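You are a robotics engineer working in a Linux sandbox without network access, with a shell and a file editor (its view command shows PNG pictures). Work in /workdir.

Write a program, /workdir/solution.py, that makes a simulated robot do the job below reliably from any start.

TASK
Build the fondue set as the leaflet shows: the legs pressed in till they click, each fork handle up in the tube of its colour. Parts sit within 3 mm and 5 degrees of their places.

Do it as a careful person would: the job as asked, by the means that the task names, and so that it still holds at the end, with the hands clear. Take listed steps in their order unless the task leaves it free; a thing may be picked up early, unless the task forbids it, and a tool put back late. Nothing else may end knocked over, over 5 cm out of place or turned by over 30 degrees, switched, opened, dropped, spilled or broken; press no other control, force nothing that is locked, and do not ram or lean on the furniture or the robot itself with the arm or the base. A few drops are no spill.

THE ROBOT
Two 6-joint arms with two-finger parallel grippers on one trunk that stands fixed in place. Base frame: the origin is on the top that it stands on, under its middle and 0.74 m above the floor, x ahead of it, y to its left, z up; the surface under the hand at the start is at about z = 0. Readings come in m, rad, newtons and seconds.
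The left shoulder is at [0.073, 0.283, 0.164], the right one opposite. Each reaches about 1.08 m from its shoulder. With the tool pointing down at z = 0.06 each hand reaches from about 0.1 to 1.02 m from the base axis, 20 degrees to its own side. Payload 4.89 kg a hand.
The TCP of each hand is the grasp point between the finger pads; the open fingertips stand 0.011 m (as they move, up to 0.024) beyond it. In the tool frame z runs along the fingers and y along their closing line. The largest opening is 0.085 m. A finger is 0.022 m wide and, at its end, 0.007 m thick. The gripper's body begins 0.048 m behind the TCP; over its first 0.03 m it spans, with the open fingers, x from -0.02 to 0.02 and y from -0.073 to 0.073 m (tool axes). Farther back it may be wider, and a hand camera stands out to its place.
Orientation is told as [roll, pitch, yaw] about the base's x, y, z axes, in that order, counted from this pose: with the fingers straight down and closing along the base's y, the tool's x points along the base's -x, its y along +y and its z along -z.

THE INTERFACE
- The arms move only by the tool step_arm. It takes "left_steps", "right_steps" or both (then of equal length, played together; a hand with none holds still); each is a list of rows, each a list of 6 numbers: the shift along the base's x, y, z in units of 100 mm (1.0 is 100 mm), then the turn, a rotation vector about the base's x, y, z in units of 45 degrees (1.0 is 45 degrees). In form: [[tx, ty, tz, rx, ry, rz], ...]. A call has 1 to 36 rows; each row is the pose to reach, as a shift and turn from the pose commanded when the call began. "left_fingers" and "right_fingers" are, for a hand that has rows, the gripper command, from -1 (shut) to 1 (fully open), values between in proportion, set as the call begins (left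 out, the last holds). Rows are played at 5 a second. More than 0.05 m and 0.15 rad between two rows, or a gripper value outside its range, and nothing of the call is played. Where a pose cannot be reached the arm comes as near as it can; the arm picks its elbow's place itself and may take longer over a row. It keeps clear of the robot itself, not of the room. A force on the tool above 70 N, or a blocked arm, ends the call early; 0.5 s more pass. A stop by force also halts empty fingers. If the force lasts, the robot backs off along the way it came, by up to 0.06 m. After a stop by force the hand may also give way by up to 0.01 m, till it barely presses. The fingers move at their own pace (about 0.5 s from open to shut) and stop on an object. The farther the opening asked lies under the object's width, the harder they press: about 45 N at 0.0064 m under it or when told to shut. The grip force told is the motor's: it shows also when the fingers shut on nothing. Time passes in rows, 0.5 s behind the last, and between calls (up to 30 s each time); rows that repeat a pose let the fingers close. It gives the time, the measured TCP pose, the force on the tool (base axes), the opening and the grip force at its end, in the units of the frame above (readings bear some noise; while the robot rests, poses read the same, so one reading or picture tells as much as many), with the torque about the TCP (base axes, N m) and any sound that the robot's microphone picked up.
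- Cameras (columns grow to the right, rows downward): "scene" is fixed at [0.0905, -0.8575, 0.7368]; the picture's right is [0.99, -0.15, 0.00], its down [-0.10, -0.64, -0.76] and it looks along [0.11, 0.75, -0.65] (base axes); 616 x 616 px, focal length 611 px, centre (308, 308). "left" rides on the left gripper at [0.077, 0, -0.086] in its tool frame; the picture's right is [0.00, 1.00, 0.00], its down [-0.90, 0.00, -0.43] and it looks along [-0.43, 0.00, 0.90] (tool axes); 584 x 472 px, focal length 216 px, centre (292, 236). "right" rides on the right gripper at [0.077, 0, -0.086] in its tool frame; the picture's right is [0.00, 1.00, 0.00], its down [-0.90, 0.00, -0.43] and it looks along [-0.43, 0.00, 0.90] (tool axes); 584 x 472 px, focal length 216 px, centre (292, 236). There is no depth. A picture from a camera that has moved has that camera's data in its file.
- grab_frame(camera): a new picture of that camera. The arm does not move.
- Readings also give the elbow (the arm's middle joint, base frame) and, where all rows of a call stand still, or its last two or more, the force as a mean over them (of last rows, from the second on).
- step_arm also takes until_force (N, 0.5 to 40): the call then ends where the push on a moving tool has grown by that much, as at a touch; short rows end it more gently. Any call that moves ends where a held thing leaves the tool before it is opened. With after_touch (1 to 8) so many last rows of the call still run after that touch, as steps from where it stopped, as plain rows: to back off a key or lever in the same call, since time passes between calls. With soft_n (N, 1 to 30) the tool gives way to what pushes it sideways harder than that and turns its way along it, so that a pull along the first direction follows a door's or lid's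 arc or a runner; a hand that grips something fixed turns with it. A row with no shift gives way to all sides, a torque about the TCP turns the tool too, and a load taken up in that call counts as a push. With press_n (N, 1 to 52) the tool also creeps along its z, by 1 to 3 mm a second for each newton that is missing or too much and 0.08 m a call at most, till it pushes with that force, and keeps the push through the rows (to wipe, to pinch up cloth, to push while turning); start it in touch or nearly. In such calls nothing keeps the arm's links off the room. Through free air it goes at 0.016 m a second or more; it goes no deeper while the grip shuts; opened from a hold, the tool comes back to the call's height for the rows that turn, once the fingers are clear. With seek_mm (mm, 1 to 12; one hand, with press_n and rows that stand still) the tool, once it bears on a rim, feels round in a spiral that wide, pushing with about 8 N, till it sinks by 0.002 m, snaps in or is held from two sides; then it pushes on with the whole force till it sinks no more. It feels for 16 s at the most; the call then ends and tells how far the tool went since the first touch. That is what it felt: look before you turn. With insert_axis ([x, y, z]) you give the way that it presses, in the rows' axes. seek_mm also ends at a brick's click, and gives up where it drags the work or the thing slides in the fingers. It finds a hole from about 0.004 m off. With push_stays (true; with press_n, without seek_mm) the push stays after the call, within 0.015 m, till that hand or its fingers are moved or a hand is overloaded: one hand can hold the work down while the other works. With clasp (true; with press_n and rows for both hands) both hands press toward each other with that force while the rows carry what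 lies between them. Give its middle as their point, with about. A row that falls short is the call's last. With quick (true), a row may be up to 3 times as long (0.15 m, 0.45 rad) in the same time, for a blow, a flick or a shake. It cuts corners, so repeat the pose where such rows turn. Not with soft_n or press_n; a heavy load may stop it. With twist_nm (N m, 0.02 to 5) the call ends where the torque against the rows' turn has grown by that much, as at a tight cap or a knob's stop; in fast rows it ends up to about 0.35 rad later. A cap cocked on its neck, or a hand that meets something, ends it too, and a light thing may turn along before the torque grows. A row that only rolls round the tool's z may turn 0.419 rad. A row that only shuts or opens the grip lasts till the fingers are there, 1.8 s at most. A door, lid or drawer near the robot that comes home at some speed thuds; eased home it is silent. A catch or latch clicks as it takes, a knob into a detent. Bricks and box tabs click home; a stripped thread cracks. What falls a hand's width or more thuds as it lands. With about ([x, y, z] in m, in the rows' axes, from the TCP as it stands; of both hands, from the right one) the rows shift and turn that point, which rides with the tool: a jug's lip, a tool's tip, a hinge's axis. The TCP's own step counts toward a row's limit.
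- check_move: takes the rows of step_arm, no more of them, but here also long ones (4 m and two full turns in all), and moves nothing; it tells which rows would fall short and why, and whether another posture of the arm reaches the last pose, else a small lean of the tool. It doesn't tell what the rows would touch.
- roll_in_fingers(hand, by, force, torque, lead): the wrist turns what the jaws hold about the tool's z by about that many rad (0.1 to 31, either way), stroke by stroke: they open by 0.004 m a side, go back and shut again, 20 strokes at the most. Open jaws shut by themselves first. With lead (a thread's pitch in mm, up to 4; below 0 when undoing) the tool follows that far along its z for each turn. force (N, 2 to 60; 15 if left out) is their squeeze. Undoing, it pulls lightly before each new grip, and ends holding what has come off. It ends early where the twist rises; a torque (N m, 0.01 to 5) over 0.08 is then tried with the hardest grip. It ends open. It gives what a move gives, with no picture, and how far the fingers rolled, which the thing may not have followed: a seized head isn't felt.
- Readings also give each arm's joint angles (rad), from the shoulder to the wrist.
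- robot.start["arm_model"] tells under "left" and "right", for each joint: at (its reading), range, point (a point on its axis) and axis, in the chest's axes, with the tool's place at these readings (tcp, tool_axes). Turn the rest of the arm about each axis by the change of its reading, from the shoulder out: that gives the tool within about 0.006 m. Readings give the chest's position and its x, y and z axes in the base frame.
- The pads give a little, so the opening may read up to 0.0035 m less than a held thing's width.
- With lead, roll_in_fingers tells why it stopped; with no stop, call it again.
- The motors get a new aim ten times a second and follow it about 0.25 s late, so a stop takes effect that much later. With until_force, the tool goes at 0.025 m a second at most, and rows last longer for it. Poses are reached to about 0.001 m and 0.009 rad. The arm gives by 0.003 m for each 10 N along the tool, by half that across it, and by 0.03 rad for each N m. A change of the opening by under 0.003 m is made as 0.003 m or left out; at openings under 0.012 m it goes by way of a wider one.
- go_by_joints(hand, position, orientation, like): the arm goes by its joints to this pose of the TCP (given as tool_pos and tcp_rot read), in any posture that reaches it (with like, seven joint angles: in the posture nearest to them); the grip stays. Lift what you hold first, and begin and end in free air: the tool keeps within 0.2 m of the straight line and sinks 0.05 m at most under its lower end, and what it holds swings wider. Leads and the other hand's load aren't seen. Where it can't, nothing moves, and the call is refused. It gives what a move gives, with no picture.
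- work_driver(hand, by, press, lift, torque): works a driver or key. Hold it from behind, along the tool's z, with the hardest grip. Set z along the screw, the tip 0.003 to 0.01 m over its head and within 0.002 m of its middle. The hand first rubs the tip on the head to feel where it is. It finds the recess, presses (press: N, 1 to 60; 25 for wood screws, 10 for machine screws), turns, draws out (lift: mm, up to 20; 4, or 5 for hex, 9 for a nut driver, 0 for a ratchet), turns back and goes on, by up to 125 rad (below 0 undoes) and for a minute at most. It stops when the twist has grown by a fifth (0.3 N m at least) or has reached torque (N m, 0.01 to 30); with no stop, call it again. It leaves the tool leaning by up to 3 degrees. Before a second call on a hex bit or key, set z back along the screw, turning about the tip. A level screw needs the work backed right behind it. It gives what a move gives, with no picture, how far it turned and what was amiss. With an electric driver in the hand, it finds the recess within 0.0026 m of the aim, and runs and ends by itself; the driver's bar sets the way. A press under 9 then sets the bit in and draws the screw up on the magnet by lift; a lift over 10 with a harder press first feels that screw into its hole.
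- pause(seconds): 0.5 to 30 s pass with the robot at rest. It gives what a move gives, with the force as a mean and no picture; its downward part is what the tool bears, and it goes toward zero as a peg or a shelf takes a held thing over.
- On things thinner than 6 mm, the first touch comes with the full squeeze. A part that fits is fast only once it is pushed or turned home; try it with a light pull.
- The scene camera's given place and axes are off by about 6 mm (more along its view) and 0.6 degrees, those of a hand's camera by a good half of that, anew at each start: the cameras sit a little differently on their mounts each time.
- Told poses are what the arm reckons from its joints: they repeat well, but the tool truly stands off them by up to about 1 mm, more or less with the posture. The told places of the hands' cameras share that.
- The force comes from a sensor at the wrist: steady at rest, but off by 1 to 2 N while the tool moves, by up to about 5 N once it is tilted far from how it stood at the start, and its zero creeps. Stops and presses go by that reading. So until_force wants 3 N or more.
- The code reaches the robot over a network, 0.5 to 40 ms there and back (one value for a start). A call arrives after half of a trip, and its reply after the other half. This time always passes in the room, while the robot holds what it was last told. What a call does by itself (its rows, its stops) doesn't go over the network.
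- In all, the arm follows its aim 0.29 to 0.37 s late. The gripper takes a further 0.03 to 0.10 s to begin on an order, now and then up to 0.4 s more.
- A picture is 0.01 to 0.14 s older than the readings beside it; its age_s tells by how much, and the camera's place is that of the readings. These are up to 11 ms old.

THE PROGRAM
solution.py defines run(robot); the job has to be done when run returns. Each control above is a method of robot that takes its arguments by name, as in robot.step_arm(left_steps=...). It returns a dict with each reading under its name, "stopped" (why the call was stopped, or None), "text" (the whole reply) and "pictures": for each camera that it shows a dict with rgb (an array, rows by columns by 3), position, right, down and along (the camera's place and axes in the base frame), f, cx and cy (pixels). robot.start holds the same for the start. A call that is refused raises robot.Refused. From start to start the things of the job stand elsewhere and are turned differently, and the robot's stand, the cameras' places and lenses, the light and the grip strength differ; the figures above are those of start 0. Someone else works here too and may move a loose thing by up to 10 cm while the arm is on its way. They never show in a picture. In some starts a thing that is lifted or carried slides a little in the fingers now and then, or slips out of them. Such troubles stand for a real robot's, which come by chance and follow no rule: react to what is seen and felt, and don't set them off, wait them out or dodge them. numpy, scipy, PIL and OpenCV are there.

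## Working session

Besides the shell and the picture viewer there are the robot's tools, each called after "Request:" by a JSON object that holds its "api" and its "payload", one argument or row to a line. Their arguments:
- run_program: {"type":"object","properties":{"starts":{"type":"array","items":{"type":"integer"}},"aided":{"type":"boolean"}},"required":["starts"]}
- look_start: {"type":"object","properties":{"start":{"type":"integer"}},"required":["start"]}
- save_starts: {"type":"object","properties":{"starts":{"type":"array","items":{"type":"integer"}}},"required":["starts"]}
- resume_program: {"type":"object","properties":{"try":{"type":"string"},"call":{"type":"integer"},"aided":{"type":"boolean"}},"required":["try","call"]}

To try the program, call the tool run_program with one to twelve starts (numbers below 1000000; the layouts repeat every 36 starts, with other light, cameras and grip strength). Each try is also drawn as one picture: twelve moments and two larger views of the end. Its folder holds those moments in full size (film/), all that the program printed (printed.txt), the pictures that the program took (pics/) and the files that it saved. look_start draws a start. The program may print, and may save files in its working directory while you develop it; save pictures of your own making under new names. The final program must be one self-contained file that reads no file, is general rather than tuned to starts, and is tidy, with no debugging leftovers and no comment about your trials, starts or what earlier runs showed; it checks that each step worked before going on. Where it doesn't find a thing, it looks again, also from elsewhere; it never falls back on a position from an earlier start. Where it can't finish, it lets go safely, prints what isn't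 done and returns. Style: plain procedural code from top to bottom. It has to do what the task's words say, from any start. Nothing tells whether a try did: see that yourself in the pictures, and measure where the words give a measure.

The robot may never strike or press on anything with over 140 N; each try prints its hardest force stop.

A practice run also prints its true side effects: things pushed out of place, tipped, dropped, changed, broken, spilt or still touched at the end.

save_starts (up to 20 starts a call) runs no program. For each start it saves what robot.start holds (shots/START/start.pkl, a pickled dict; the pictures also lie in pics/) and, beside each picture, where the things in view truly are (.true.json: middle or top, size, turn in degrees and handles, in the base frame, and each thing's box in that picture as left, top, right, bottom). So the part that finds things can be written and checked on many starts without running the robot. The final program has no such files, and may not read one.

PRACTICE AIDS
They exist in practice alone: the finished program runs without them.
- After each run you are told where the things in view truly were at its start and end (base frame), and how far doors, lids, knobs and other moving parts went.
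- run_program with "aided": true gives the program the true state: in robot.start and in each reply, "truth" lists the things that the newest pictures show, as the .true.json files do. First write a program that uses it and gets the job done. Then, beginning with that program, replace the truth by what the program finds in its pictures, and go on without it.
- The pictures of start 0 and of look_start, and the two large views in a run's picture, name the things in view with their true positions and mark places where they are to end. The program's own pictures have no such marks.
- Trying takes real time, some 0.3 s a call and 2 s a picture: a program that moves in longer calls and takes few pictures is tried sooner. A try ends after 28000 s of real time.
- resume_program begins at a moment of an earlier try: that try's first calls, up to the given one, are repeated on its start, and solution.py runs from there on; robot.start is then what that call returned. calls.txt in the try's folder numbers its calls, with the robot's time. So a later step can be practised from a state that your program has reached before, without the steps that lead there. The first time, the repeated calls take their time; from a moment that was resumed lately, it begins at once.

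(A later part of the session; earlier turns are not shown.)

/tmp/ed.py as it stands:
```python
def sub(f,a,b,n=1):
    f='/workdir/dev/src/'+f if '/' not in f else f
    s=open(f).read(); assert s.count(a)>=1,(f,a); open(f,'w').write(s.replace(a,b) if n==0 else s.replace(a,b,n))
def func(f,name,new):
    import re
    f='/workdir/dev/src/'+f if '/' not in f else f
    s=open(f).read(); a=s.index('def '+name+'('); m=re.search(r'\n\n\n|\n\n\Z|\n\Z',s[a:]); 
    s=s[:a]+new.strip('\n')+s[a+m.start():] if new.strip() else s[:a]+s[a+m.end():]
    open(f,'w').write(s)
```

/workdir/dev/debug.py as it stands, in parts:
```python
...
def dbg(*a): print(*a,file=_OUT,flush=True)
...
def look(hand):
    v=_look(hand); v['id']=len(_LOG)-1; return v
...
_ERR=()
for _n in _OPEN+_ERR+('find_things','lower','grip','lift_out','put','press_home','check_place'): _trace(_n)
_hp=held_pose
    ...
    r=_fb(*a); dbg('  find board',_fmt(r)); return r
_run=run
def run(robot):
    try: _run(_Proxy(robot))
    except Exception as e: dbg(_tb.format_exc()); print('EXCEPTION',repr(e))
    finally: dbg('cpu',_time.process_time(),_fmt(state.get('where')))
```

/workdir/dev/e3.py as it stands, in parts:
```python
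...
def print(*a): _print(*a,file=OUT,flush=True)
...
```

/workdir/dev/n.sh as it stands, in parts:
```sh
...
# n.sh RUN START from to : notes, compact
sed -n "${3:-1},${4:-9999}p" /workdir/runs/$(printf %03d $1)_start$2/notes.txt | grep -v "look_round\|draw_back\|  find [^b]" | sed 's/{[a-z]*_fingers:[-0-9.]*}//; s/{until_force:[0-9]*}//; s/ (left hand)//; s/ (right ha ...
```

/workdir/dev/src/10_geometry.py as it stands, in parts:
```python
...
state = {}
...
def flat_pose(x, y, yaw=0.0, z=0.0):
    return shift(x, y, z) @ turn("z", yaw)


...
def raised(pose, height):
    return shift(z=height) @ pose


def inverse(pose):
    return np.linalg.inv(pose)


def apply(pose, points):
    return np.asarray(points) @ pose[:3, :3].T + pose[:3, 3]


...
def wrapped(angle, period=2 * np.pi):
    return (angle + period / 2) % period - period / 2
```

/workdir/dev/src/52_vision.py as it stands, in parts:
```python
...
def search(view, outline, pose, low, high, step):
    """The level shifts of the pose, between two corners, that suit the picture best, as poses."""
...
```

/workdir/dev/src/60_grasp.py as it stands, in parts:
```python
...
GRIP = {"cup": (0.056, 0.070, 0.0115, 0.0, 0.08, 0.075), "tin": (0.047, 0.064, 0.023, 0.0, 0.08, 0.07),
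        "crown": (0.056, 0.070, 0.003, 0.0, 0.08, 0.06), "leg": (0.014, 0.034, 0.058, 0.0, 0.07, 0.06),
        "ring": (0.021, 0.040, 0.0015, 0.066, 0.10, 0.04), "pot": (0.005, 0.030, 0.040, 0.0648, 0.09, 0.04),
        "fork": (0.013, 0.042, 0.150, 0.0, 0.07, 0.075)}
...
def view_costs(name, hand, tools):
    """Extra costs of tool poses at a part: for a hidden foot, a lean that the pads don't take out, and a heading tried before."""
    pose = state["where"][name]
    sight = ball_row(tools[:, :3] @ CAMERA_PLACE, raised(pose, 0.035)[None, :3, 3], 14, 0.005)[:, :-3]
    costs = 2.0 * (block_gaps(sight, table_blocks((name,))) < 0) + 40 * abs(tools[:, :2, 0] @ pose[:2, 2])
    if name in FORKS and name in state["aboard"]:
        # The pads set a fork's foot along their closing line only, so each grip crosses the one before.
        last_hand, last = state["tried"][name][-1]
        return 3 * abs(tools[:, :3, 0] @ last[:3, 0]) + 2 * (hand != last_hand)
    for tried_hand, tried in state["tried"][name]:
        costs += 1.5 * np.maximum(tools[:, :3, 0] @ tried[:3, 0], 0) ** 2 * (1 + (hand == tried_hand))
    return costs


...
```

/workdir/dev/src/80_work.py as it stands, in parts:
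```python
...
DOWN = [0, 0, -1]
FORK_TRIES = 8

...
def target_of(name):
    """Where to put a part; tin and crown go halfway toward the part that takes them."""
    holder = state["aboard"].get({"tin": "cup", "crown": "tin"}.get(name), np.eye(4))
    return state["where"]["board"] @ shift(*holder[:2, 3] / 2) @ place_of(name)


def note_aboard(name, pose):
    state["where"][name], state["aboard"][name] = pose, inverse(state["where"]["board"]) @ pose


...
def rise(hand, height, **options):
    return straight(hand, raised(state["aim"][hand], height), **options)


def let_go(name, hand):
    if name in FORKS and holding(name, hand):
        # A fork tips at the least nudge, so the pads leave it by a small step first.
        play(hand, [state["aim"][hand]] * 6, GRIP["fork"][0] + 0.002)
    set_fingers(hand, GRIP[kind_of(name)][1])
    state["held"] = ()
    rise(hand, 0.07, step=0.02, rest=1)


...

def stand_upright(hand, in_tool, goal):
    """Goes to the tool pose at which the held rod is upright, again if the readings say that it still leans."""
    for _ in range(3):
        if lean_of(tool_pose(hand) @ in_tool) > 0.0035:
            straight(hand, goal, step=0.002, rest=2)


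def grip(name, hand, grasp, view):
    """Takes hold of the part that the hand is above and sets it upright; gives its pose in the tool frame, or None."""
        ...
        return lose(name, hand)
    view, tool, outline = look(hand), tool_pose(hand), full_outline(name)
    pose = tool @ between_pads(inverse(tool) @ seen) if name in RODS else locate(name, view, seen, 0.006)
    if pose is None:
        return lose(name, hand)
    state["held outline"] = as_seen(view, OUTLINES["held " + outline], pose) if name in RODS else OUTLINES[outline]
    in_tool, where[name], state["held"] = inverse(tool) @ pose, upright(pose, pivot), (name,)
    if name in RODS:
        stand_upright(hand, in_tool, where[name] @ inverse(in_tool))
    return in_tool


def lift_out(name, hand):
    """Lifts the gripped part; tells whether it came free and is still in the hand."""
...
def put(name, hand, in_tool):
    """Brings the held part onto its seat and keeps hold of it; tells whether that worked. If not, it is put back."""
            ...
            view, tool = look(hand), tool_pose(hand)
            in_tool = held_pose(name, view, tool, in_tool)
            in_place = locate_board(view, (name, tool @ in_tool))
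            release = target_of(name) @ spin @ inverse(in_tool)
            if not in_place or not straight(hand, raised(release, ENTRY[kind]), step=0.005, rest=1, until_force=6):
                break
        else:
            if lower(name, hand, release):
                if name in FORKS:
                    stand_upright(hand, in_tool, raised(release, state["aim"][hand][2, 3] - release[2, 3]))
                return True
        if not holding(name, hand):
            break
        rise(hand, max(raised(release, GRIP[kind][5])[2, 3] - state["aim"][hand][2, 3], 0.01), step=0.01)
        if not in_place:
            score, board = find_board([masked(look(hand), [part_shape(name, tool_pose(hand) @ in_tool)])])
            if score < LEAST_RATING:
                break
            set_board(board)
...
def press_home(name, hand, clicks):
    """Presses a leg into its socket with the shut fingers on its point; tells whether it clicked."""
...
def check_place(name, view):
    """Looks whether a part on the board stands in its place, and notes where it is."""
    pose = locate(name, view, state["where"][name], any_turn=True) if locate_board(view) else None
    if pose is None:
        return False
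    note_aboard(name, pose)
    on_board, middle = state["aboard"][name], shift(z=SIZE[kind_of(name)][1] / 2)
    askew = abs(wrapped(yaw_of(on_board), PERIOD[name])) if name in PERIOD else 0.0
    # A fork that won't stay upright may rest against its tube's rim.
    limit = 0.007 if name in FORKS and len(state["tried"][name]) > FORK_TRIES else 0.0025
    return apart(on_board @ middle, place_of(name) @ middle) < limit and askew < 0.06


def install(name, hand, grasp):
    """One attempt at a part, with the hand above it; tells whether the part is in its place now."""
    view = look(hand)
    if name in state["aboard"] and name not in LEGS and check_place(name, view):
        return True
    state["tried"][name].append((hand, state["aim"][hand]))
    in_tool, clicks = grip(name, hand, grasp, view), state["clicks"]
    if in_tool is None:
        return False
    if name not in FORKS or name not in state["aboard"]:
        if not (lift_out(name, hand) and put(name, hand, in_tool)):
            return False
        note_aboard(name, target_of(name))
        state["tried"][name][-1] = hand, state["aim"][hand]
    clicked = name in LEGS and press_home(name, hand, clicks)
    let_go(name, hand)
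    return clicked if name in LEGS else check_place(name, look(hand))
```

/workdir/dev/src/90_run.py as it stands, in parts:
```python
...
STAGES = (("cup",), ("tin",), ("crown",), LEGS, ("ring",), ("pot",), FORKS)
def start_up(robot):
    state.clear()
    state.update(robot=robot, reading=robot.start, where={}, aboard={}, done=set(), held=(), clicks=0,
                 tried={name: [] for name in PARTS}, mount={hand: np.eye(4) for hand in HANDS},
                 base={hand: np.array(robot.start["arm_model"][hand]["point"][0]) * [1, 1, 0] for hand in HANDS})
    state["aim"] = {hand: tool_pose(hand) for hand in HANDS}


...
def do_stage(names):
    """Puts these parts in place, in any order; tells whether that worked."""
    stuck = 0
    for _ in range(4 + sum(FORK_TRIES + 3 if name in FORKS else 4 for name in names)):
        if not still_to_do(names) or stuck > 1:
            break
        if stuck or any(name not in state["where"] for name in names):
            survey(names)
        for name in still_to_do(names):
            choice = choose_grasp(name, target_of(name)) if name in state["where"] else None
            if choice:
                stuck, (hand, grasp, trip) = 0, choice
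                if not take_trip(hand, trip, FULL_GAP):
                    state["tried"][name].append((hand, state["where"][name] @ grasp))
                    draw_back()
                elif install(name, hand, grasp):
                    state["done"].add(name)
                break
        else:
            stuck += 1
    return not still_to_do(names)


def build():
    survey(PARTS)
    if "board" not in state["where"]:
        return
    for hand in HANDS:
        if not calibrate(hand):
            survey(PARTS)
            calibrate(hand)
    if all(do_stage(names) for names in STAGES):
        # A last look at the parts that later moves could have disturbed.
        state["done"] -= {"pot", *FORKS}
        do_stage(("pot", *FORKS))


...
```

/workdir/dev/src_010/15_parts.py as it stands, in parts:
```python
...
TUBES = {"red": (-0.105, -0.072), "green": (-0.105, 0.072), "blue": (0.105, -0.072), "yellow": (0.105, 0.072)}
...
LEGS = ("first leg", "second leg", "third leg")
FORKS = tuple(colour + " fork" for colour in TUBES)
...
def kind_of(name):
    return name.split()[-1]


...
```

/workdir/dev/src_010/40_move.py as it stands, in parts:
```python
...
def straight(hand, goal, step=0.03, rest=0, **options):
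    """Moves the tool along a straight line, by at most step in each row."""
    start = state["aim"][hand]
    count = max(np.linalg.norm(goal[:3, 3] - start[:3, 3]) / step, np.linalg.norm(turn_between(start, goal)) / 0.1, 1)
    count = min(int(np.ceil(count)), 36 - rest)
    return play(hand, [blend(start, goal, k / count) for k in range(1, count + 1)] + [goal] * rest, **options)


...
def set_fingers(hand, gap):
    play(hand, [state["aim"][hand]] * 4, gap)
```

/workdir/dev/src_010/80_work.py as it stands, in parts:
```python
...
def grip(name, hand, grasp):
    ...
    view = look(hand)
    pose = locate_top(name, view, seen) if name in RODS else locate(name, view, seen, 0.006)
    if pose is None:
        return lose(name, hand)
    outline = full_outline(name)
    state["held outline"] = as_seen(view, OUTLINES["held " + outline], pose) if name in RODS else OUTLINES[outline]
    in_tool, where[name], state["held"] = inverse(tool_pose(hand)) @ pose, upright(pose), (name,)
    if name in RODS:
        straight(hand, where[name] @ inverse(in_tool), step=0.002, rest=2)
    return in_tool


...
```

```bash
cd /workdir
python3 - <<'E'
exec(open('/tmp/ed.py').read())
f='80_work.py'
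func(f,'let_go','''
def let_go(name, hand):
    set_fingers(hand, GRIP[kind_of(name)][1])
    state["held"] = ()
    rise(hand, 0.07, step=0.02, rest=1)
''')
func(f,'stand_upright','')
sub(f,'        stand_upright(hand, in_tool, where[name] @ inverse(in_tool))','        straight(hand, where[name] @ inverse(in_tool), step=0.002, rest=2)')
sub(f,'''                if name in FORKS:
                    stand_upright(hand, in_tool, raised(release, state["aim"][hand][2, 3] - release[2, 3]))
''','')
sub(f,'FORK_TRIES = 8','# A fork stands on so small a foot that it often tips against its tube\'s rim when it is let go.\nFORK_PLACINGS = 20')
sub(f,'len(state["tried"][name]) > FORK_TRIES','state["placings"].count(name) >= FORK_PLACINGS')
func(f,'install','''
def install(name, hand, grasp):
    """One attempt at a part, with the hand above it; tells whether the part is in its place now."""
    view = look(hand)
    if name in state["aboard"] and name not in LEGS and check_place(name, view):
        return True
    state["tried"][name].append((hand, state["aim"][hand]))
    in_tool, clicks = grip(name, hand, grasp, view), state["clicks"]
    in_tube = name in FORKS and name in state["aboard"]
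    if in_tool is None or not (in_tube or lift_out(name, hand) and put(name, hand, in_tool)):
        return False
    note_aboard(name, target_of(name))
    state["placings"].append(name)
    if name in FORKS:
        state["tried"][name].clear()
    clicked = name in LEGS and press_home(name, hand, clicks)
    let_go(name, hand)
    return clicked if name in LEGS else check_place(name, look(hand))
''')
f='60_grasp.py'
s=open('dev/src/'+f).read(); a=s.index('    if name in FORKS and name in state["aboard"]:'); b=s.index('    for tried_hand, tried in'); open('dev/src/'+f,'w').write(s[:a]+s[b:])
f='90_run.py'
sub(f,'FORK_TRIES + 3 if','FORK_PLACINGS + 3 if')
sub(f,'held=(), clicks=0,','held=(), clicks=0, placings=[],')
sub(f,'''    if all(do_stage(names) for names in STAGES):
        # A last look at the parts that later moves could have disturbed.
        state["done"] -= {"pot", *FORKS}
        do_stage(("pot", *FORKS))
''','''    if not all(do_stage(names) for names in STAGES):
        return
    for _ in range(3):
        # A last look at the parts that later moves could have disturbed, till none needs touching.
        placings = len(state["placings"])
        state["done"] -= {"pot", *FORKS}
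        if not do_stage(("pot", *FORKS)) or len(state["placings"]) == placings:
            return
''')
E
cat > dev/s.py <<'E'
"""s.py RUN [START..]: one-line-per-event summary of debug runs"""
import sys,glob,re
for d in sorted(glob.glob(f'/workdir/runs/{int(sys.argv[1]):03d}_start*'),key=lambda d:int(d.split('start')[-1])):
    if len(sys.argv)>2 and d.split('start')[-1] not in sys.argv[2:]: continue
    out=[]; last=''; n=t=''; prev=None; checked=False
    for i,l in enumerate(open(d+'/notes.txt'),1):
        m=re.match(r'\s+#(\d+) \S+ . t=([\d.]+)',l)
        if m: n,t=m.groups()
        if l.startswith('>>> install'):
            m=re.match(r'>>> install \[(.*) (left|right) <.* l([\d.]+)>',l); tl=round(180-float(m[3])); at=i; name=m[1]; checked=False
            tag=f"|{m[1].split()[0][:3]}:{m[2][0]}{tl or ''}"
            if tag!=prev: out.append(tag)
            prev=tag
        elif l.startswith('  check_place'): checked=True
        elif l.startswith('  grip'): checked=False
        elif l.startswith('<<< install') and 'True' not in l: out.append('t' if checked and 'fork' in name else f'FAIL@{at}')
        elif l.startswith('>>> survey'): out.append(f'S@{i}')
        elif l.startswith('  find_things'): out.append('r')
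        elif l.startswith('<<< calibrate') and 'True' not in l: out.append('CALFAIL')
        elif 'SLID' in l and 'held_pose pot' not in l:
            v=[abs(float(x)) for x in re.search(r'SLID \[(.*?)\]',l)[1].split(',')]
            if max(v)>2: out.append('slid%.0f@%d'%(max(v),i))
        elif 'seek_mm' in l: out.append(f'seek@{i}')
        elif 'left the tool' in l: out.append(f'SLIP@{i}')
        elif 'thud' in l: out.append('thud')
        elif 'REFUSED' in l or 'Traceback' in l: out.append(l.strip()[:60]+f'@{i}')
        elif m and 'stopped' in l and ('force on the tool change' not in l or not re.search(r' (lower|rise):',l)): out.append(f'STOP@{i}')
        elif m and 'short' in l: out.append(f'short@{i}')
        elif l.startswith('  board') and 'False' in l: out.append(f'noboard@{i}')
        elif l.startswith(('  locate','  top')):
            e=re.search(r'ERR (\S+) (\S+)',l)
            if l.rstrip().endswith('None'): out.append(f'none@{i}')
            elif e and max(abs(float(e[1])),abs(float(e[2])))>2.5: out.append(f'err{e[1]},{e[2]}@{i}')
        elif l.startswith('cpu'): last=l[:9]
    print(d.split('start')[-1],f'n={n} t={t}',last,' '.join(out).replace(' |','|').replace(' t t',' tt').replace('t t','tt'),open(d+'/printed.txt').read().strip()[-90:].replace('\n',' '))
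E
python3 - <<'E'
exec(open('/tmp/ed.py').read())
sub('/workdir/dev/debug.py',"""    finally: dbg('cpu',""","""    finally:
        if state.get('robot') is not None: _final(robot)
        dbg('cpu',""")
sub('/workdir/dev/debug.py',"_run=run\n","""def _final(robot):
    T={}
    for e in _LOG:
        for t in e['truth']:
            if t['name']!='stand leg': T[t['name']]=t
    if 'basalt board' not in T: return
    b=T['basalt board']; B=inverse(flat_pose(*b['centre'][:2],np.radians(b['yaw']))); out=[]
    for n,t in T.items():
        if 'rack' in n or n in('leaflet','basalt board'): continue
        c=n.split()[0]; p=apply(B,t['centre'])[:2]-TUBES.get(c,(0,0))
        out.append('%s %.1f/%d'%(n.split()[-1 if c not in TUBES else 0][:3],np.linalg.norm(p)*1000,t['tilt'])+('/y%d'%wrapped(t['yaw']-b['yaw'],180) if c=='enamel' else ''))
    dbg('FINAL',*out)
_run=run
""")
sub('/workdir/dev/s.py',"        elif l.startswith('cpu')","        elif l.startswith('FINAL'): out.append('\\n    '+l.strip())\n        elif l.startswith('cpu')")
E
sh dev/build.sh debug
```

```text
1485 solution.py
```

Request:
{"api": "run_program", "payload": {
  "starts": [37,38,40,41],
  "aided": true
}}

```text
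start 37: the program ran to its end; ended at 869 s after 435 calls; force stops 0; side effects: none; picture: runs/017_start37/film.png
truly, at the start (base frame, m): basalt board middle [0.124, -0.192, 0.036], turned 93.0 degrees; burner cup middle [0.374, -0.135, 0.012], turned 63.0 degrees; fuel tin middle [0.234, -0.463, 0.016], turned -81.0 degrees; flame crown middle [0.463, -0.28, 0.009], turned -154.0 degrees; stand ring middle [0.372, 0.087, 0.005], turned -75.0 degrees; enamel caquelon middle [0.392, -0.52, 0.035], turned -2.0 degrees; green dipping fork middle [0.149, 0.292, 0.101], turned -100.0 degrees; blue dipping fork middle [0.204, 0.283, 0.101], turned -100.0 degrees; yellow dipping fork middle [0.258, 0.274, 0.101], turned -100.0 degrees; red dipping fork middle [0.31, 0.264, 0.101], turned -100.0 degrees; stand leg middle [0.208, 0.183, 0.057], turned 81.0 degrees; stand leg middle [0.199, 0.129, 0.057], turned 81.0 degrees; stand leg middle [0.19, 0.074, 0.057], turned 81.0 degrees; leaflet middle [0.629, -0.135, 0.133], turned -92.0 degrees
truly, at the end (base frame, m): basalt board middle [0.124, -0.192, 0.036], turned 93.0 degrees; stand ring middle [0.125, -0.192, 0.109], turned -147.0 degrees; enamel caquelon middle [0.126, -0.192, 0.137], turned -85.0 degrees; green dipping fork middle [0.073, 0.216, 0.021], turned 113.0 degrees; blue dipping fork middle [0.191, -0.084, 0.109], turned -82.0 degrees; yellow dipping fork middle [0.049, -0.092, 0.109], turned -53.0 degrees; red dipping fork middle [0.201, -0.293, 0.109], turned -156.0 degrees; stand leg middle [0.058, -0.195, 0.065], turned 57.0 degrees; fork rack middle [0.231, 0.278, 0.016], turned -10.0 degrees
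Not done, these parts are not in place: green fork

start 38: the program ran to its end; ended at 1706 s after 902 calls; force stops 0; side effects: none; picture: runs/017_start38/film.png
truly, at the start (base frame, m): basalt board middle [0.284, 0.196, 0.036], turned -175.0 degrees; burner cup middle [0.152, -0.18, 0.012], turned -61.0 degrees; flame crown middle [0.122, -0.297, 0.009], turned -148.0 degrees; stand ring middle [0.436, 0.419, 0.005], turned -100.0 degrees; enamel caquelon middle [0.373, -0.111, 0.035], turned -17.0 degrees; green dipping fork middle [0.334, 0.614, 0.101], turned -103.0 degrees; blue dipping fork middle [0.387, 0.601, 0.101], turned -103.0 degrees; yellow dipping fork middle [0.441, 0.588, 0.101], turned -103.0 degrees; red dipping fork middle [0.495, 0.576, 0.101], turned -103.0 degrees; stand leg middle [0.219, 0.505, 0.057], turned 98.0 degrees; stand leg middle [0.227, 0.45, 0.057], turned 98.0 degrees; stand leg middle [0.235, 0.396, 0.057], turned 98.0 degrees; leaflet middle [0.633, 0.04, 0.133], turned -96.0 degrees; fork rack middle [0.414, 0.595, 0.016], turned -13.0 degrees
truly, at the end (base frame, m): basalt board middle [0.284, 0.196, 0.036], turned -175.0 degrees; burner cup middle [0.284, 0.196, 0.028], turned -26.0 degrees; flame crown middle [0.283, 0.197, 0.049], turned -83.0 degrees; stand ring middle [0.284, 0.196, 0.109], turned -175.0 degrees; enamel caquelon middle [0.285, 0.197, 0.137], turned 5.0 degrees; green dipping fork middle [0.423, 0.339, 0.007], turned -6.0 degrees; blue dipping fork middle [0.176, 0.263, 0.109], turned -158.0 degrees; yellow dipping fork middle [0.184, 0.115, 0.109], turned 171.0 degrees; red dipping fork middle [0.382, 0.276, 0.109], turned -129.0 degrees; stand leg middle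 [0.338, 0.234, 0.065], turned 88.0 degrees; stand leg middle [0.224, 0.224, 0.065], turned -116.0 degrees; stand leg middle [0.289, 0.13, 0.065], turned 119.0 degrees; leg rack middle [0.227, 0.45, 0.016], turned -82.0 degrees; fork rack middle [0.414, 0.595, 0.016], turned -13.0 degrees; leaflet middle [0.633, 0.04, 0.133], turned -97.0 degrees
EXCEPTION RuntimeError('cap')

start 40: the program ran to its end; ended at 657 s after 377 calls; force stops 0; side effects: none; picture: runs/017_start40/film.png
truly, at the start (base frame, m): basalt board middle [0.345, 0.065, 0.036], turned -92.0 degrees; burner cup middle [0.057, -0.181, 0.012], turned 34.0 degrees; fuel tin middle [0.13, 0.026, 0.016], turned -143.0 degrees; flame crown middle [0.114, -0.281, 0.009], turned -173.0 degrees; stand ring middle [0.329, 0.353, 0.005], turned -52.0 degrees; enamel caquelon middle [0.362, -0.194, 0.035], turned 75.0 degrees; green dipping fork middle [0.282, 0.517, 0.101], turned -94.0 degrees; blue dipping fork middle [0.337, 0.513, 0.101], turned -94.0 degrees; yellow dipping fork middle [0.391, 0.51, 0.101], turned -94.0 degrees; red dipping fork middle [0.446, 0.506, 0.101], turned -94.0 degrees; stand leg middle [0.163, 0.259, 0.057], turned 92.0 degrees; stand leg middle [0.165, 0.204, 0.057], turned 92.0 degrees; stand leg middle [0.167, 0.149, 0.057], turned 92.0 degrees; leaflet middle [0.648, 0.165, 0.133], turned -87.0 degrees; fork rack middle [0.364, 0.511, 0.016], turned -4.0 degrees; leg rack middle [0.165, 0.204, 0.016], turned -88.0 degrees
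truly, at the end (base frame, m): basalt board middle [0.345, 0.065, 0.036], turned -92.0 degrees; stand ring middle [0.345, 0.064, 0.109], turned -92.0 degrees; enamel caquelon middle [0.345, 0.065, 0.137], turned 90.0 degrees; green dipping fork middle [0.421, 0.167, 0.109], turned -164.0 degrees; blue dipping fork middle [0.27, -0.036, 0.109], turned 175.0 degrees; yellow dipping fork middle [0.412, -0.043, 0.109], turned -171.0 degrees; red dipping fork middle [0.276, 0.17, 0.109], turned -156.0 degrees; stand leg middle [0.314, 0.123, 0.065], turned 74.0 degrees; stand leg middle [0.309, 0.009, 0.065], turned 60.0 degrees; leg rack middle [0.165, 0.204, 0.016], turned -88.0 degrees
The fondue set is built.

start 41: the program ran to its end; ended at 749 s after 404 calls; force stops 0; side effects: none; picture: runs/017_start41/film.png
truly, at the start (base frame, m): basalt board middle [0.353, 0.154, 0.036], turned -84.0 degrees; burner cup middle [0.159, 0.074, 0.012], turned -73.0 degrees; fuel tin middle [0.156, -0.122, 0.016], turned 170.0 degrees; flame crown middle [0.162, -0.231, 0.009], turned 113.0 degrees; stand ring middle [0.384, 0.405, 0.005], turned 5.0 degrees; enamel caquelon middle [0.359, -0.199, 0.035], turned -93.0 degrees; green dipping fork middle [0.167, 0.576, 0.101], turned -73.0 degrees; blue dipping fork middle [0.22, 0.592, 0.101], turned -73.0 degrees; yellow dipping fork middle [0.272, 0.608, 0.101], turned -73.0 degrees; red dipping fork middle [0.325, 0.625, 0.101], turned -73.0 degrees; stand leg middle [0.238, 0.459, 0.057], turned 89.0 degrees; stand leg middle [0.238, 0.404, 0.057], turned 89.0 degrees; stand leg middle [0.237, 0.349, 0.057], turned 89.0 degrees; leaflet middle [0.615, 0.195, 0.133], turned -82.0 degrees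; leg rack middle [0.238, 0.404, 0.016], turned -91.0 degrees; fork rack middle [0.246, 0.6, 0.016], turned 17.0 degrees
truly, at the end (base frame, m): basalt board middle [0.353, 0.154, 0.036], turned -84.0 degrees; stand ring middle [0.353, 0.154, 0.109], turned 36.0 degrees; enamel caquelon middle [0.354, 0.154, 0.137], turned -86.0 degrees; green dipping fork middle [0.414, 0.266, 0.109], turned 173.0 degrees; blue dipping fork middle [0.292, 0.042, 0.109], turned 172.0 degrees; yellow dipping fork middle [0.435, 0.057, 0.109], turned -157.0 degrees; red dipping fork middle [0.271, 0.252, 0.109], turned -142.0 degrees; stand leg middle [0.315, 0.208, 0.065], turned 81.0 degrees; leaflet middle [0.615, 0.195, 0.133], turned -82.0 degrees; leg rack middle [0.238, 0.404, 0.016], turned -91.0 degrees
The fondue set is built.
```

```bash
cd /workdir; python3 dev/s.py 17
```

```text
37 n=435 t=868.8 cpu 78.28 S@1 r|cup:l|tin:l12|cro:l|thi:l|fir:l seek@175|sec:l|rin:l|pot:l24|blu:r|yel:r ttt none@379 FAIL@372|yel:l t|yel:r|red:l tt|gre:l12 err3.1,2.5@494 slid12@503 slid20@506 seek@510 slid21@516 slid21@519 seek@523 seek@536 FAIL@490 S@549 r r r r S@576 r r r r 
    FINAL cup 0.0/0 tin 1.4/0 cro 1.4/0 rin 1.0/0 caq 2.0/0/y2 gre 516.9/99 blu 0.9/0 yel 2.6/1 red 0.4/0 Not done, these parts are not in place: green fork
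38 n=901 t=1706.3 cpu 116.4 S@1 r|cup:r|tin:r short@94|cro:l|fir:l12|sec:l12|thi:l12 slid11@210|rin:l|pot:l|gre:l SLIP@294 thud FAIL@282 S@299 r r r r|red:l t S@380 r r r r t S@446 r r r r t S@513 r r r r S@579 r r r r|yel:l t S@656 r r r r S@719 r r r r|blu:l t S@791 r r r r t S@849 r r r r t S@908 r r r r t S@966 r r r Traceback (most recent call last):@999 
    FINAL cup 0.0/0 cro 1.4/0 rin 0.0/0 caq 1.4/0/y0 gre 207.5/90 blu 5.3/3 yel 1.7/0 red 0.9/0 tin 1.0/0 EXCEPTION RuntimeError('cap')
40 n=377 t=657.5 cpu 40.57 S@1 r|cup:l|tin:l|cro:l|fir:l short@129 FAIL@126 S@135 r|thi:r|sec:r|rin:l|pot:r|yel:l t|gre:l|blu:l tttt|red:l|yel:l|pot:l|gre:l|blu:l|red:l 
    FINAL cup 0.0/0 tin 0.0/0 cro 1.0/0 rin 1.0/0 caq 0.0/0/y2 gre 0.6/0 blu 1.6/1 yel 1.4/0 red 2.5/1 The fondue set is built.
41 n=404 t=748.8 cpu 43.25 S@1 r|cup:l|tin:r|cro:l|fir:l24|thi:l12|sec:l short@194 FAIL@191 S@200 r|sec:r|rin:l STOP@261 none@262 FAIL@258 S@267 r|pot:r|yel:l|blu:l t|blu:r t|blu:l t|blu:r t|blu:l|gre:l t|red:l|yel:r|blu:r|pot:l|gre:l|red:l 
    FINAL cup 0.0/0 tin 1.0/0 cro 2.2/0 rin 0.0/0 caq 1.0/0/y-2 gre 0.4/0 blu 0.4/0 yel 0.6/0 red 1.2/0 The fondue set is built.
```

```bash
cd /workdir; wc -l dev/src/*; ls runs
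```

```text
   90 dev/src/10_geometry.py
   63 dev/src/15_parts.py
  131 dev/src/20_arm.py
  124 dev/src/30_plan.py
   78 dev/src/40_move.py
   87 dev/src/50_outlines.py
  178 dev/src/52_vision.py
  203 dev/src/54_find.py
  102 dev/src/60_grasp.py
   52 dev/src/70_survey.py
  207 dev/src/80_work.py
   67 dev/src/90_run.py
 1382 total
002_start0
003_start18
004_start16
005_start16
006_start0
006_start1
006_start13
006_start2
006_start4
006_start9
007_start1
008_start36
008_start37
008_start38
008_start39
008_start40
008_start41
008_start42
008_start43
008_start44
008_start45
008_start46
008_start47
009_start36
009_start40
010_start36
010_start37
010_start38
010_start39
011_start36
012_start36
013_start36
014_start36
015_start36
016_start36
017_start37
017_start38
017_start40
017_start41
```

```bash
cd /workdir; cat dev/src/10* dev/src/15* dev/src/20*
```

```text
"""Builds the fondue set: burner, legs, ring, pot and forks go onto the board in the leaflet's order.

Lengths are in metres, poses are 4 x 4 matrices in the base frame, and a part's own frame has its
origin in the middle of its underside.
"""
import cv2
import numpy as np
from scipy.ndimage import gaussian_filter1d, map_coordinates
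from scipy.optimize import least_squares
from scipy.spatial.transform import Rotation

HANDS = ("left", "right")
OTHER = {"left": "right", "right": "left"}
DOWNWARD = np.diag([-1.0, 1.0, -1.0, 1.0])
FULL_GAP = 0.085

# What the program knows while it runs; start_up() fills it.
state = {}


# ---------------------------------------------------------------- poses

def shift(x=0.0, y=0.0, z=0.0):
    pose = np.eye(4)
    pose[:3, 3] = x, y, z
    return pose


def turn(axis, angle):
    i, j = {"x": (1, 2), "y": (2, 0), "z": (0, 1)}[axis]
    pose = np.eye(4)
    pose[i, i] = pose[j, j] = np.cos(angle)
    pose[j, i], pose[i, j] = np.sin(angle), -np.sin(angle)
    return pose


def flat_pose(x, y, yaw=0.0, z=0.0):
    return shift(x, y, z) @ turn("z", yaw)


def small_pose(values):
    """The pose for a shift and a rotation vector, given as six numbers."""
    pose = shift(*values[:3])
    pose[:3, :3] = Rotation.from_rotvec(values[3:6]).as_matrix()
    return pose


def raised(pose, height):
    return shift(z=height) @ pose


def inverse(pose):
    return np.linalg.inv(pose)


def apply(pose, points):
    return np.asarray(points) @ pose[:3, :3].T + pose[:3, 3]


def yaw_of(pose):
    return np.arctan2(pose[1, 0], pose[0, 0])


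def lean_of(pose):
    return np.arccos(np.clip(pose[2, 2], -1, 1))


def apart(a, b):
    """The level distance between two poses."""
    return np.linalg.norm(a[:2, 3] - b[:2, 3])


def turn_between(a, b):
    return Rotation.from_matrix(b[:3, :3] @ a[:3, :3].T).as_rotvec()


def grid(low, high, step):
    """Level shifts that fill the rectangle between two corners."""
    xs, ys = (np.arange(low[k], high[k] + step / 2, step) for k in (0, 1))
    return np.stack(np.meshgrid(xs, ys, [0.0]), -1).reshape(-1, 3)


def unit(vectors):
    return vectors / (np.linalg.norm(vectors, axis=-1, keepdims=True) + 1e-12)


def wrapped(angle, period=2 * np.pi):
    return (angle + period / 2) % period - period / 2


# ---------------------------------------------------------------- the parts

# Outer radius and height of each kind of part.
SIZE = {"cup": (0.028, 0.024), "tin": (0.0235, 0.032), "crown": (0.028, 0.017), "leg": (0.007, 0.098),
        "ring": (0.076, 0.010), "pot": (0.067, 0.070), "fork": (0.0065, 0.185)}
BOARD_HALF, BOARD_TOP = (0.1248, 0.0923), 0.0163
THIRDS = np.radians([90, 210, 330])
SOCKETS = 0.066 * np.stack([np.cos(THIRDS), np.sin(THIRDS)], -1)
SOCKET_RADIUS, SOCKET_TOP = 0.0114, 0.0355
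COLLAR_RADIUS, COLLAR_TOP = 0.033, 0.0234
TUBES = {"red": (-0.105, -0.072), "green": (-0.105, 0.072), "blue": (0.105, -0.072), "yellow": (0.105, 0.072)}
TUBE_RADIUS, TUBE_TOP = 0.0082, 0.0713
RING_INNER = 0.056
RACK_RADIUS, RACK_TOP, RACK_FLOOR = 0.037, 0.032, 0.008
LEAFLET_TOP, LEAFLET_SLOPE = 0.28, 0.3
LEGS = ("first leg", "second leg", "third leg")
FORKS = tuple(colour + " fork" for colour in TUBES)
RODS = LEGS + FORKS
PARTS = ("pot", "ring", "tin", "crown", "cup", *FORKS, *LEGS)

# Height of each part's underside when it is in its place.
SEAT = {"cup": 0.016, "tin": 0.020, "crown": 0.040, "leg": 0.016, "ring": 0.104, "pot": 0.102, "fork": 0.016}


def kind_of(name):
    return name.split()[-1]


def blocks_of(name, pose):
    """Upright blocks (x, y, yaw, half length, half width, rounding, top) that enclose a thing."""
    kind, yaw = kind_of(name), yaw_of(pose)

    def block(spot, length, width, rounding, top):
        return [*apply(pose, [*spot, 0.0])[:2], yaw, length, width, rounding, pose[2, 3] + top]

    if kind == "board":
        return ([block((0, 0), *BOARD_HALF, 0, BOARD_TOP), block((0, 0), 0, 0, COLLAR_RADIUS, COLLAR_TOP)]
                + [block(spot, 0, 0, SOCKET_RADIUS, SOCKET_TOP) for spot in SOCKETS]
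                + [block(spot, 0, 0, TUBE_RADIUS, TUBE_TOP) for spot in TUBES.values()])
    if kind == "rack":
        return [block((0, 0), 0, 0, RACK_RADIUS, RACK_TOP - RACK_FLOOR)]
    if kind == "leaflet":
        return [block((0.15 + LEAFLET_SLOPE * top, 0), 0.15, 1.0, 0, top) for top in np.linspace(0.04, LEAFLET_TOP, 5)]
    radius, height = SIZE[kind]
    if lean_of(pose) > 0.7:
        middle = apply(pose, [0, 0, height / 2])
        length = height / 2 * np.sin(lean_of(pose))
        return [[*middle[:2], np.arctan2(pose[1, 2], pose[0, 2]), length, 0, radius, middle[2] + radius]]
    handles = [block((0, 0), 0.088, 0.018, 0, 0.062)] if kind == "pot" else []
    return [block((0, 0), 0, 0, radius, height)] + handles


def balls_of(kind):
    """Balls (x, y, z, radius) that fill a part, in its own frame."""
    radius, height = SIZE[kind]
    if kind in ("leg", "fork"):
        return np.array([[0, 0, z, radius] for z in np.arange(radius, height, 0.015)])
    size = min(height / 2, radius) + 0.004
    balls = [[(radius - size + 0.004) * np.cos(a), (radius - size + 0.004) * np.sin(a), height / 2, size]
             for a in np.linspace(0, 2 * np.pi, 24 if kind == "ring" else 8, endpoint=False)]
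    return np.array(balls + ([[x, 0, 0.055, 0.02] for x in (-0.075, 0.075)] if kind == "pot" else []))


# ---------------------------------------------------------------- the arms' shape

# A posture is (swing of the first joint, forward reach of the wrist, height of the TCP, pitch of
# the wrist, fifth joint, sixth joint). The left arm is the mirror image of the right one.
SHOULDER_HEIGHT, UPPER_ARM, FOREARM = 0.164, 0.425, 0.392
SIDE_OFFSET, WRIST_LINK, WRIST_TO_TCP = 0.134, 0.100, 0.242
UP = np.array([0.0, 0.0, 1.0])
TRUNK = np.array([[0.0, 0.0, 0.025, 0.052], [0.0, 0.0, 0.07, 0.045], [0.04, 0.0, 0.09, 0.035], [-0.12, 0.0, 0.97, 0.17]]
                 + [[-0.01 - 0.012 * k, 0.0, 0.11 + 0.05 * k, max(0.033, 0.004 * k)] for k in range(19)])


def mirror_of(hand):
    return np.array([1.0, -1.0 if hand == "left" else 1.0, 1.0])


def dot(a, b):
    return (a * b).sum(-1)


def swing_axes(swing):
    zero = np.zeros_like(swing)
    return np.stack([np.cos(swing), np.sin(swing), zero], -1), np.stack([-np.sin(swing), np.cos(swing), zero], -1)


def postures_of(hand, poses):
    """The postures that give these tool poses; NaN where the wrist would be too near the base."""
    poses, mirror = np.reshape(poses, (-1, 4, 4)), mirror_of(hand)
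    tool_x, tool_z = poses[:, :3, 0] * mirror, poses[:, :3, 2] * mirror
    wrist = (poses[:, :3, 3] - state["base"][hand]) * mirror - WRIST_TO_TCP * tool_z
    radius = np.hypot(wrist[:, 0], wrist[:, 1])
    radius = np.where(radius > SIDE_OFFSET + 0.015, radius, np.nan)
    swing = np.arctan2(wrist[:, 1], wrist[:, 0]) - np.arcsin(SIDE_OFFSET / radius)
    ahead, side = swing_axes(swing)
    pitch = np.arctan2(-dot(tool_z, ahead), -tool_z[:, 2])
    link = np.cos(pitch)[:, None] * ahead - np.sin(pitch)[:, None] * UP
    sixth = np.arctan2(-dot(tool_x, np.cross(tool_z, link)), -dot(tool_x, link))
    fifth = np.arccos(np.clip(dot(tool_z, side), -1, 1))
    return np.stack([swing, np.sqrt(radius ** 2 - SIDE_OFFSET ** 2), poses[:, 2, 3], pitch, fifth, sixth], -1)


def skeleton(hand, postures):
    """Tool poses, points and axes along the arm, and whether the joints allow each posture."""
    swing, reach, height, pitch, fifth, sixth = np.reshape(postures, (-1, 6)).T[:, :, None]
    ahead, side = swing_axes(swing[:, 0])
    link = np.cos(pitch) * ahead - np.sin(pitch) * UP
    tool_z = -np.sin(fifth) * (np.sin(pitch) * ahead + np.cos(pitch) * UP) + np.cos(fifth) * side
    tool_x = -np.cos(sixth) * link - np.sin(sixth) * np.cross(tool_z, link)
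    wrist = reach * ahead + (height - WRIST_TO_TCP * tool_z[:, 2:]) * UP
    forearm_end = wrist - WRIST_LINK * link
    forward, rise = dot(forearm_end, ahead), forearm_end[:, 2] - SHOULDER_HEIGHT
    bend = np.arccos(np.clip((forward ** 2 + rise ** 2 - UPPER_ARM ** 2 - FOREARM ** 2) / (2 * UPPER_ARM * FOREARM), -1, 1))
    lift = np.arctan2(forward, rise) - np.arctan2(FOREARM * np.sin(bend), UPPER_ARM + FOREARM * np.cos(bend))
    elbow = UPPER_ARM * (np.sin(lift)[:, None] * ahead + np.cos(lift)[:, None] * UP) + SHOULDER_HEIGHT * UP
    allowed = ((abs(swing[:, 0]) < 2.85) & (lift > -1.5) & (bend > 0.3) & (bend < 2.78)
               & (lift + bend - pitch[:, 0] > -1.0) & (abs(fifth[:, 0] - np.pi / 2) < 1.1) & (abs(sixth[:, 0]) < 2.9))
    mirror, base = mirror_of(hand), state["base"][hand]
    tool_x, tool_z, side = tool_x * mirror, tool_z * mirror, side * mirror
    wrist = wrist * mirror + base + SIDE_OFFSET * side
    poses = np.tile(np.eye(4), (len(wrist), 1, 1))
    poses[:, :3] = np.stack([tool_x, np.cross(tool_z, tool_x), tool_z, wrist + WRIST_TO_TCP * tool_z], -1)
    return {"poses": poses, "allowed": allowed, "side": side, "link": link * mirror, "wrist": wrist,
            "shoulder": np.tile(base + SHOULDER_HEIGHT * UP, (len(wrist), 1)), "elbow": elbow * mirror + base,
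            "forearm_end": forearm_end * mirror + base}


def fingertip_reach(gap):
    """How far the fingertips stand beyond the TCP at this opening."""
    return 0.011 + 0.05715 * (np.cos(np.arcsin(gap / 0.1143 - 0.1045)) - 0.769)


def hand_balls(gap):
    """The gripper and its camera as balls (x, y, z, radius) in the tool frame."""
    tip, half = fingertip_reach(gap), gap / 2
    balls = [[0.0, 0.0, -0.078, 0.03], [0.0, 0.0, -0.11, 0.042], [0.045, 0.0, -0.115, 0.025],
             [0.081, -0.009, -0.097, 0.026], [0.081, 0.009, -0.097, 0.026]]
    for sign in (-1, 1):
        balls += [[x, sign * (half + 0.0035), tip - back, 0.005] for x in (-0.007, 0.007) for back in (0.005, 0.018)]
        balls += [[0.0, sign * (half + 0.008), tip - 0.037, 0.013], [0.0, sign * (half + 0.014), tip - 0.054, 0.017],
                  [0.0, sign * (0.04 + 0.3 * half), -0.066, 0.021]]
    return np.array(balls)


def ball_row(start, end, count, radius):
    centres = start[:, None] + (end - start)[:, None] * np.linspace(0, 1, count)[None, :, None]
    return np.concatenate([centres, np.full(centres.shape[:2] + (1,), radius)], -1)


def balls_at(poses, balls):
    centres = np.einsum("nij,bj->nbi", poses[:, :3, :3], balls[:, :3]) + poses[:, None, :3, 3]
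    return np.concatenate([centres, np.tile(balls[None, :, 3:], (len(poses), 1, 1))], -1)


def arm_balls(arm, gap):
    """Balls round the arm's near part, its forearm, and its wrist and hand, for each posture."""
    shoulder, elbow, side, end, wrist = arm["shoulder"], arm["elbow"], arm["side"], arm["forearm_end"], arm["wrist"]
    tool_z = arm["poses"][:, :3, 2]
    near = [ball_row(shoulder - 0.15 * UP, shoulder - 0.15 * UP, 1, 0.078),
            ball_row(shoulder - 0.1 * UP, shoulder + 0.015 * UP, 4, 0.063),
            ball_row(shoulder + 0.05 * side, shoulder + 0.162 * side, 5, 0.064),
            ball_row(shoulder + 0.138 * side, elbow + 0.138 * side, 11, 0.052)]
    middle = [ball_row(elbow + 0.16 * side, elbow, 4, 0.064), ball_row(elbow, end, 9, 0.046)]
    far = [ball_row(end - 0.015 * side, end + 0.13 * side, 5, 0.044),
           ball_row(wrist - 0.125 * arm["link"], wrist, 4, 0.044),
           ball_row(wrist - 0.025 * tool_z, wrist + 0.09 * tool_z, 4, 0.044), balls_at(arm["poses"], hand_balls(gap))]
    return [np.concatenate(rows, 1) for rows in (near, middle, far)]


def shoulder_balls(arm):
    """The shoulder's housing sweeps low over the table, so it is given a wide berth there."""
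    return ball_row(arm["shoulder"] + 0.05 * arm["side"], arm["shoulder"] + 0.15 * arm["side"], 5, 0.085)


def ball_gaps(balls, others):
    """For each posture, the least distance between two sets of balls."""
    balls, others = balls.astype(np.float32), others.astype(np.float32)
    cross = balls[..., :3] @ np.swapaxes(others[..., :3], -1, -2)
    squares = dot(balls[..., :3], balls[..., :3])[..., :, None] + dot(others[..., :3], others[..., :3])[..., None, :]
    return (np.sqrt(np.maximum(squares - 2 * cross, 0)) - balls[..., :, None, 3] - others[..., None, :, 3]).min((-1, -2))


def block_gaps(balls, blocks):
    """The least distance to upright blocks (x, y, yaw, half length, half width, rounding, top)."""
    balls = balls.astype(np.float32)
    x, y, yaw, length, width, rounding, top = np.transpose(blocks).astype(np.float32)
    dx, dy = balls[..., 0, None] - x, balls[..., 1, None] - y
    along = np.maximum(abs(dx * np.cos(yaw) + dy * np.sin(yaw)) - length, 0)
    across = np.maximum(abs(dy * np.cos(yaw) - dx * np.sin(yaw)) - width, 0)
    level = np.maximum(np.sqrt(along ** 2 + across ** 2) - rounding, 0)
    return (np.sqrt((level ** 2 + np.maximum(balls[..., 2, None] - top, 0) ** 2).min(-1)) - balls[..., 3]).min(-1)
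```

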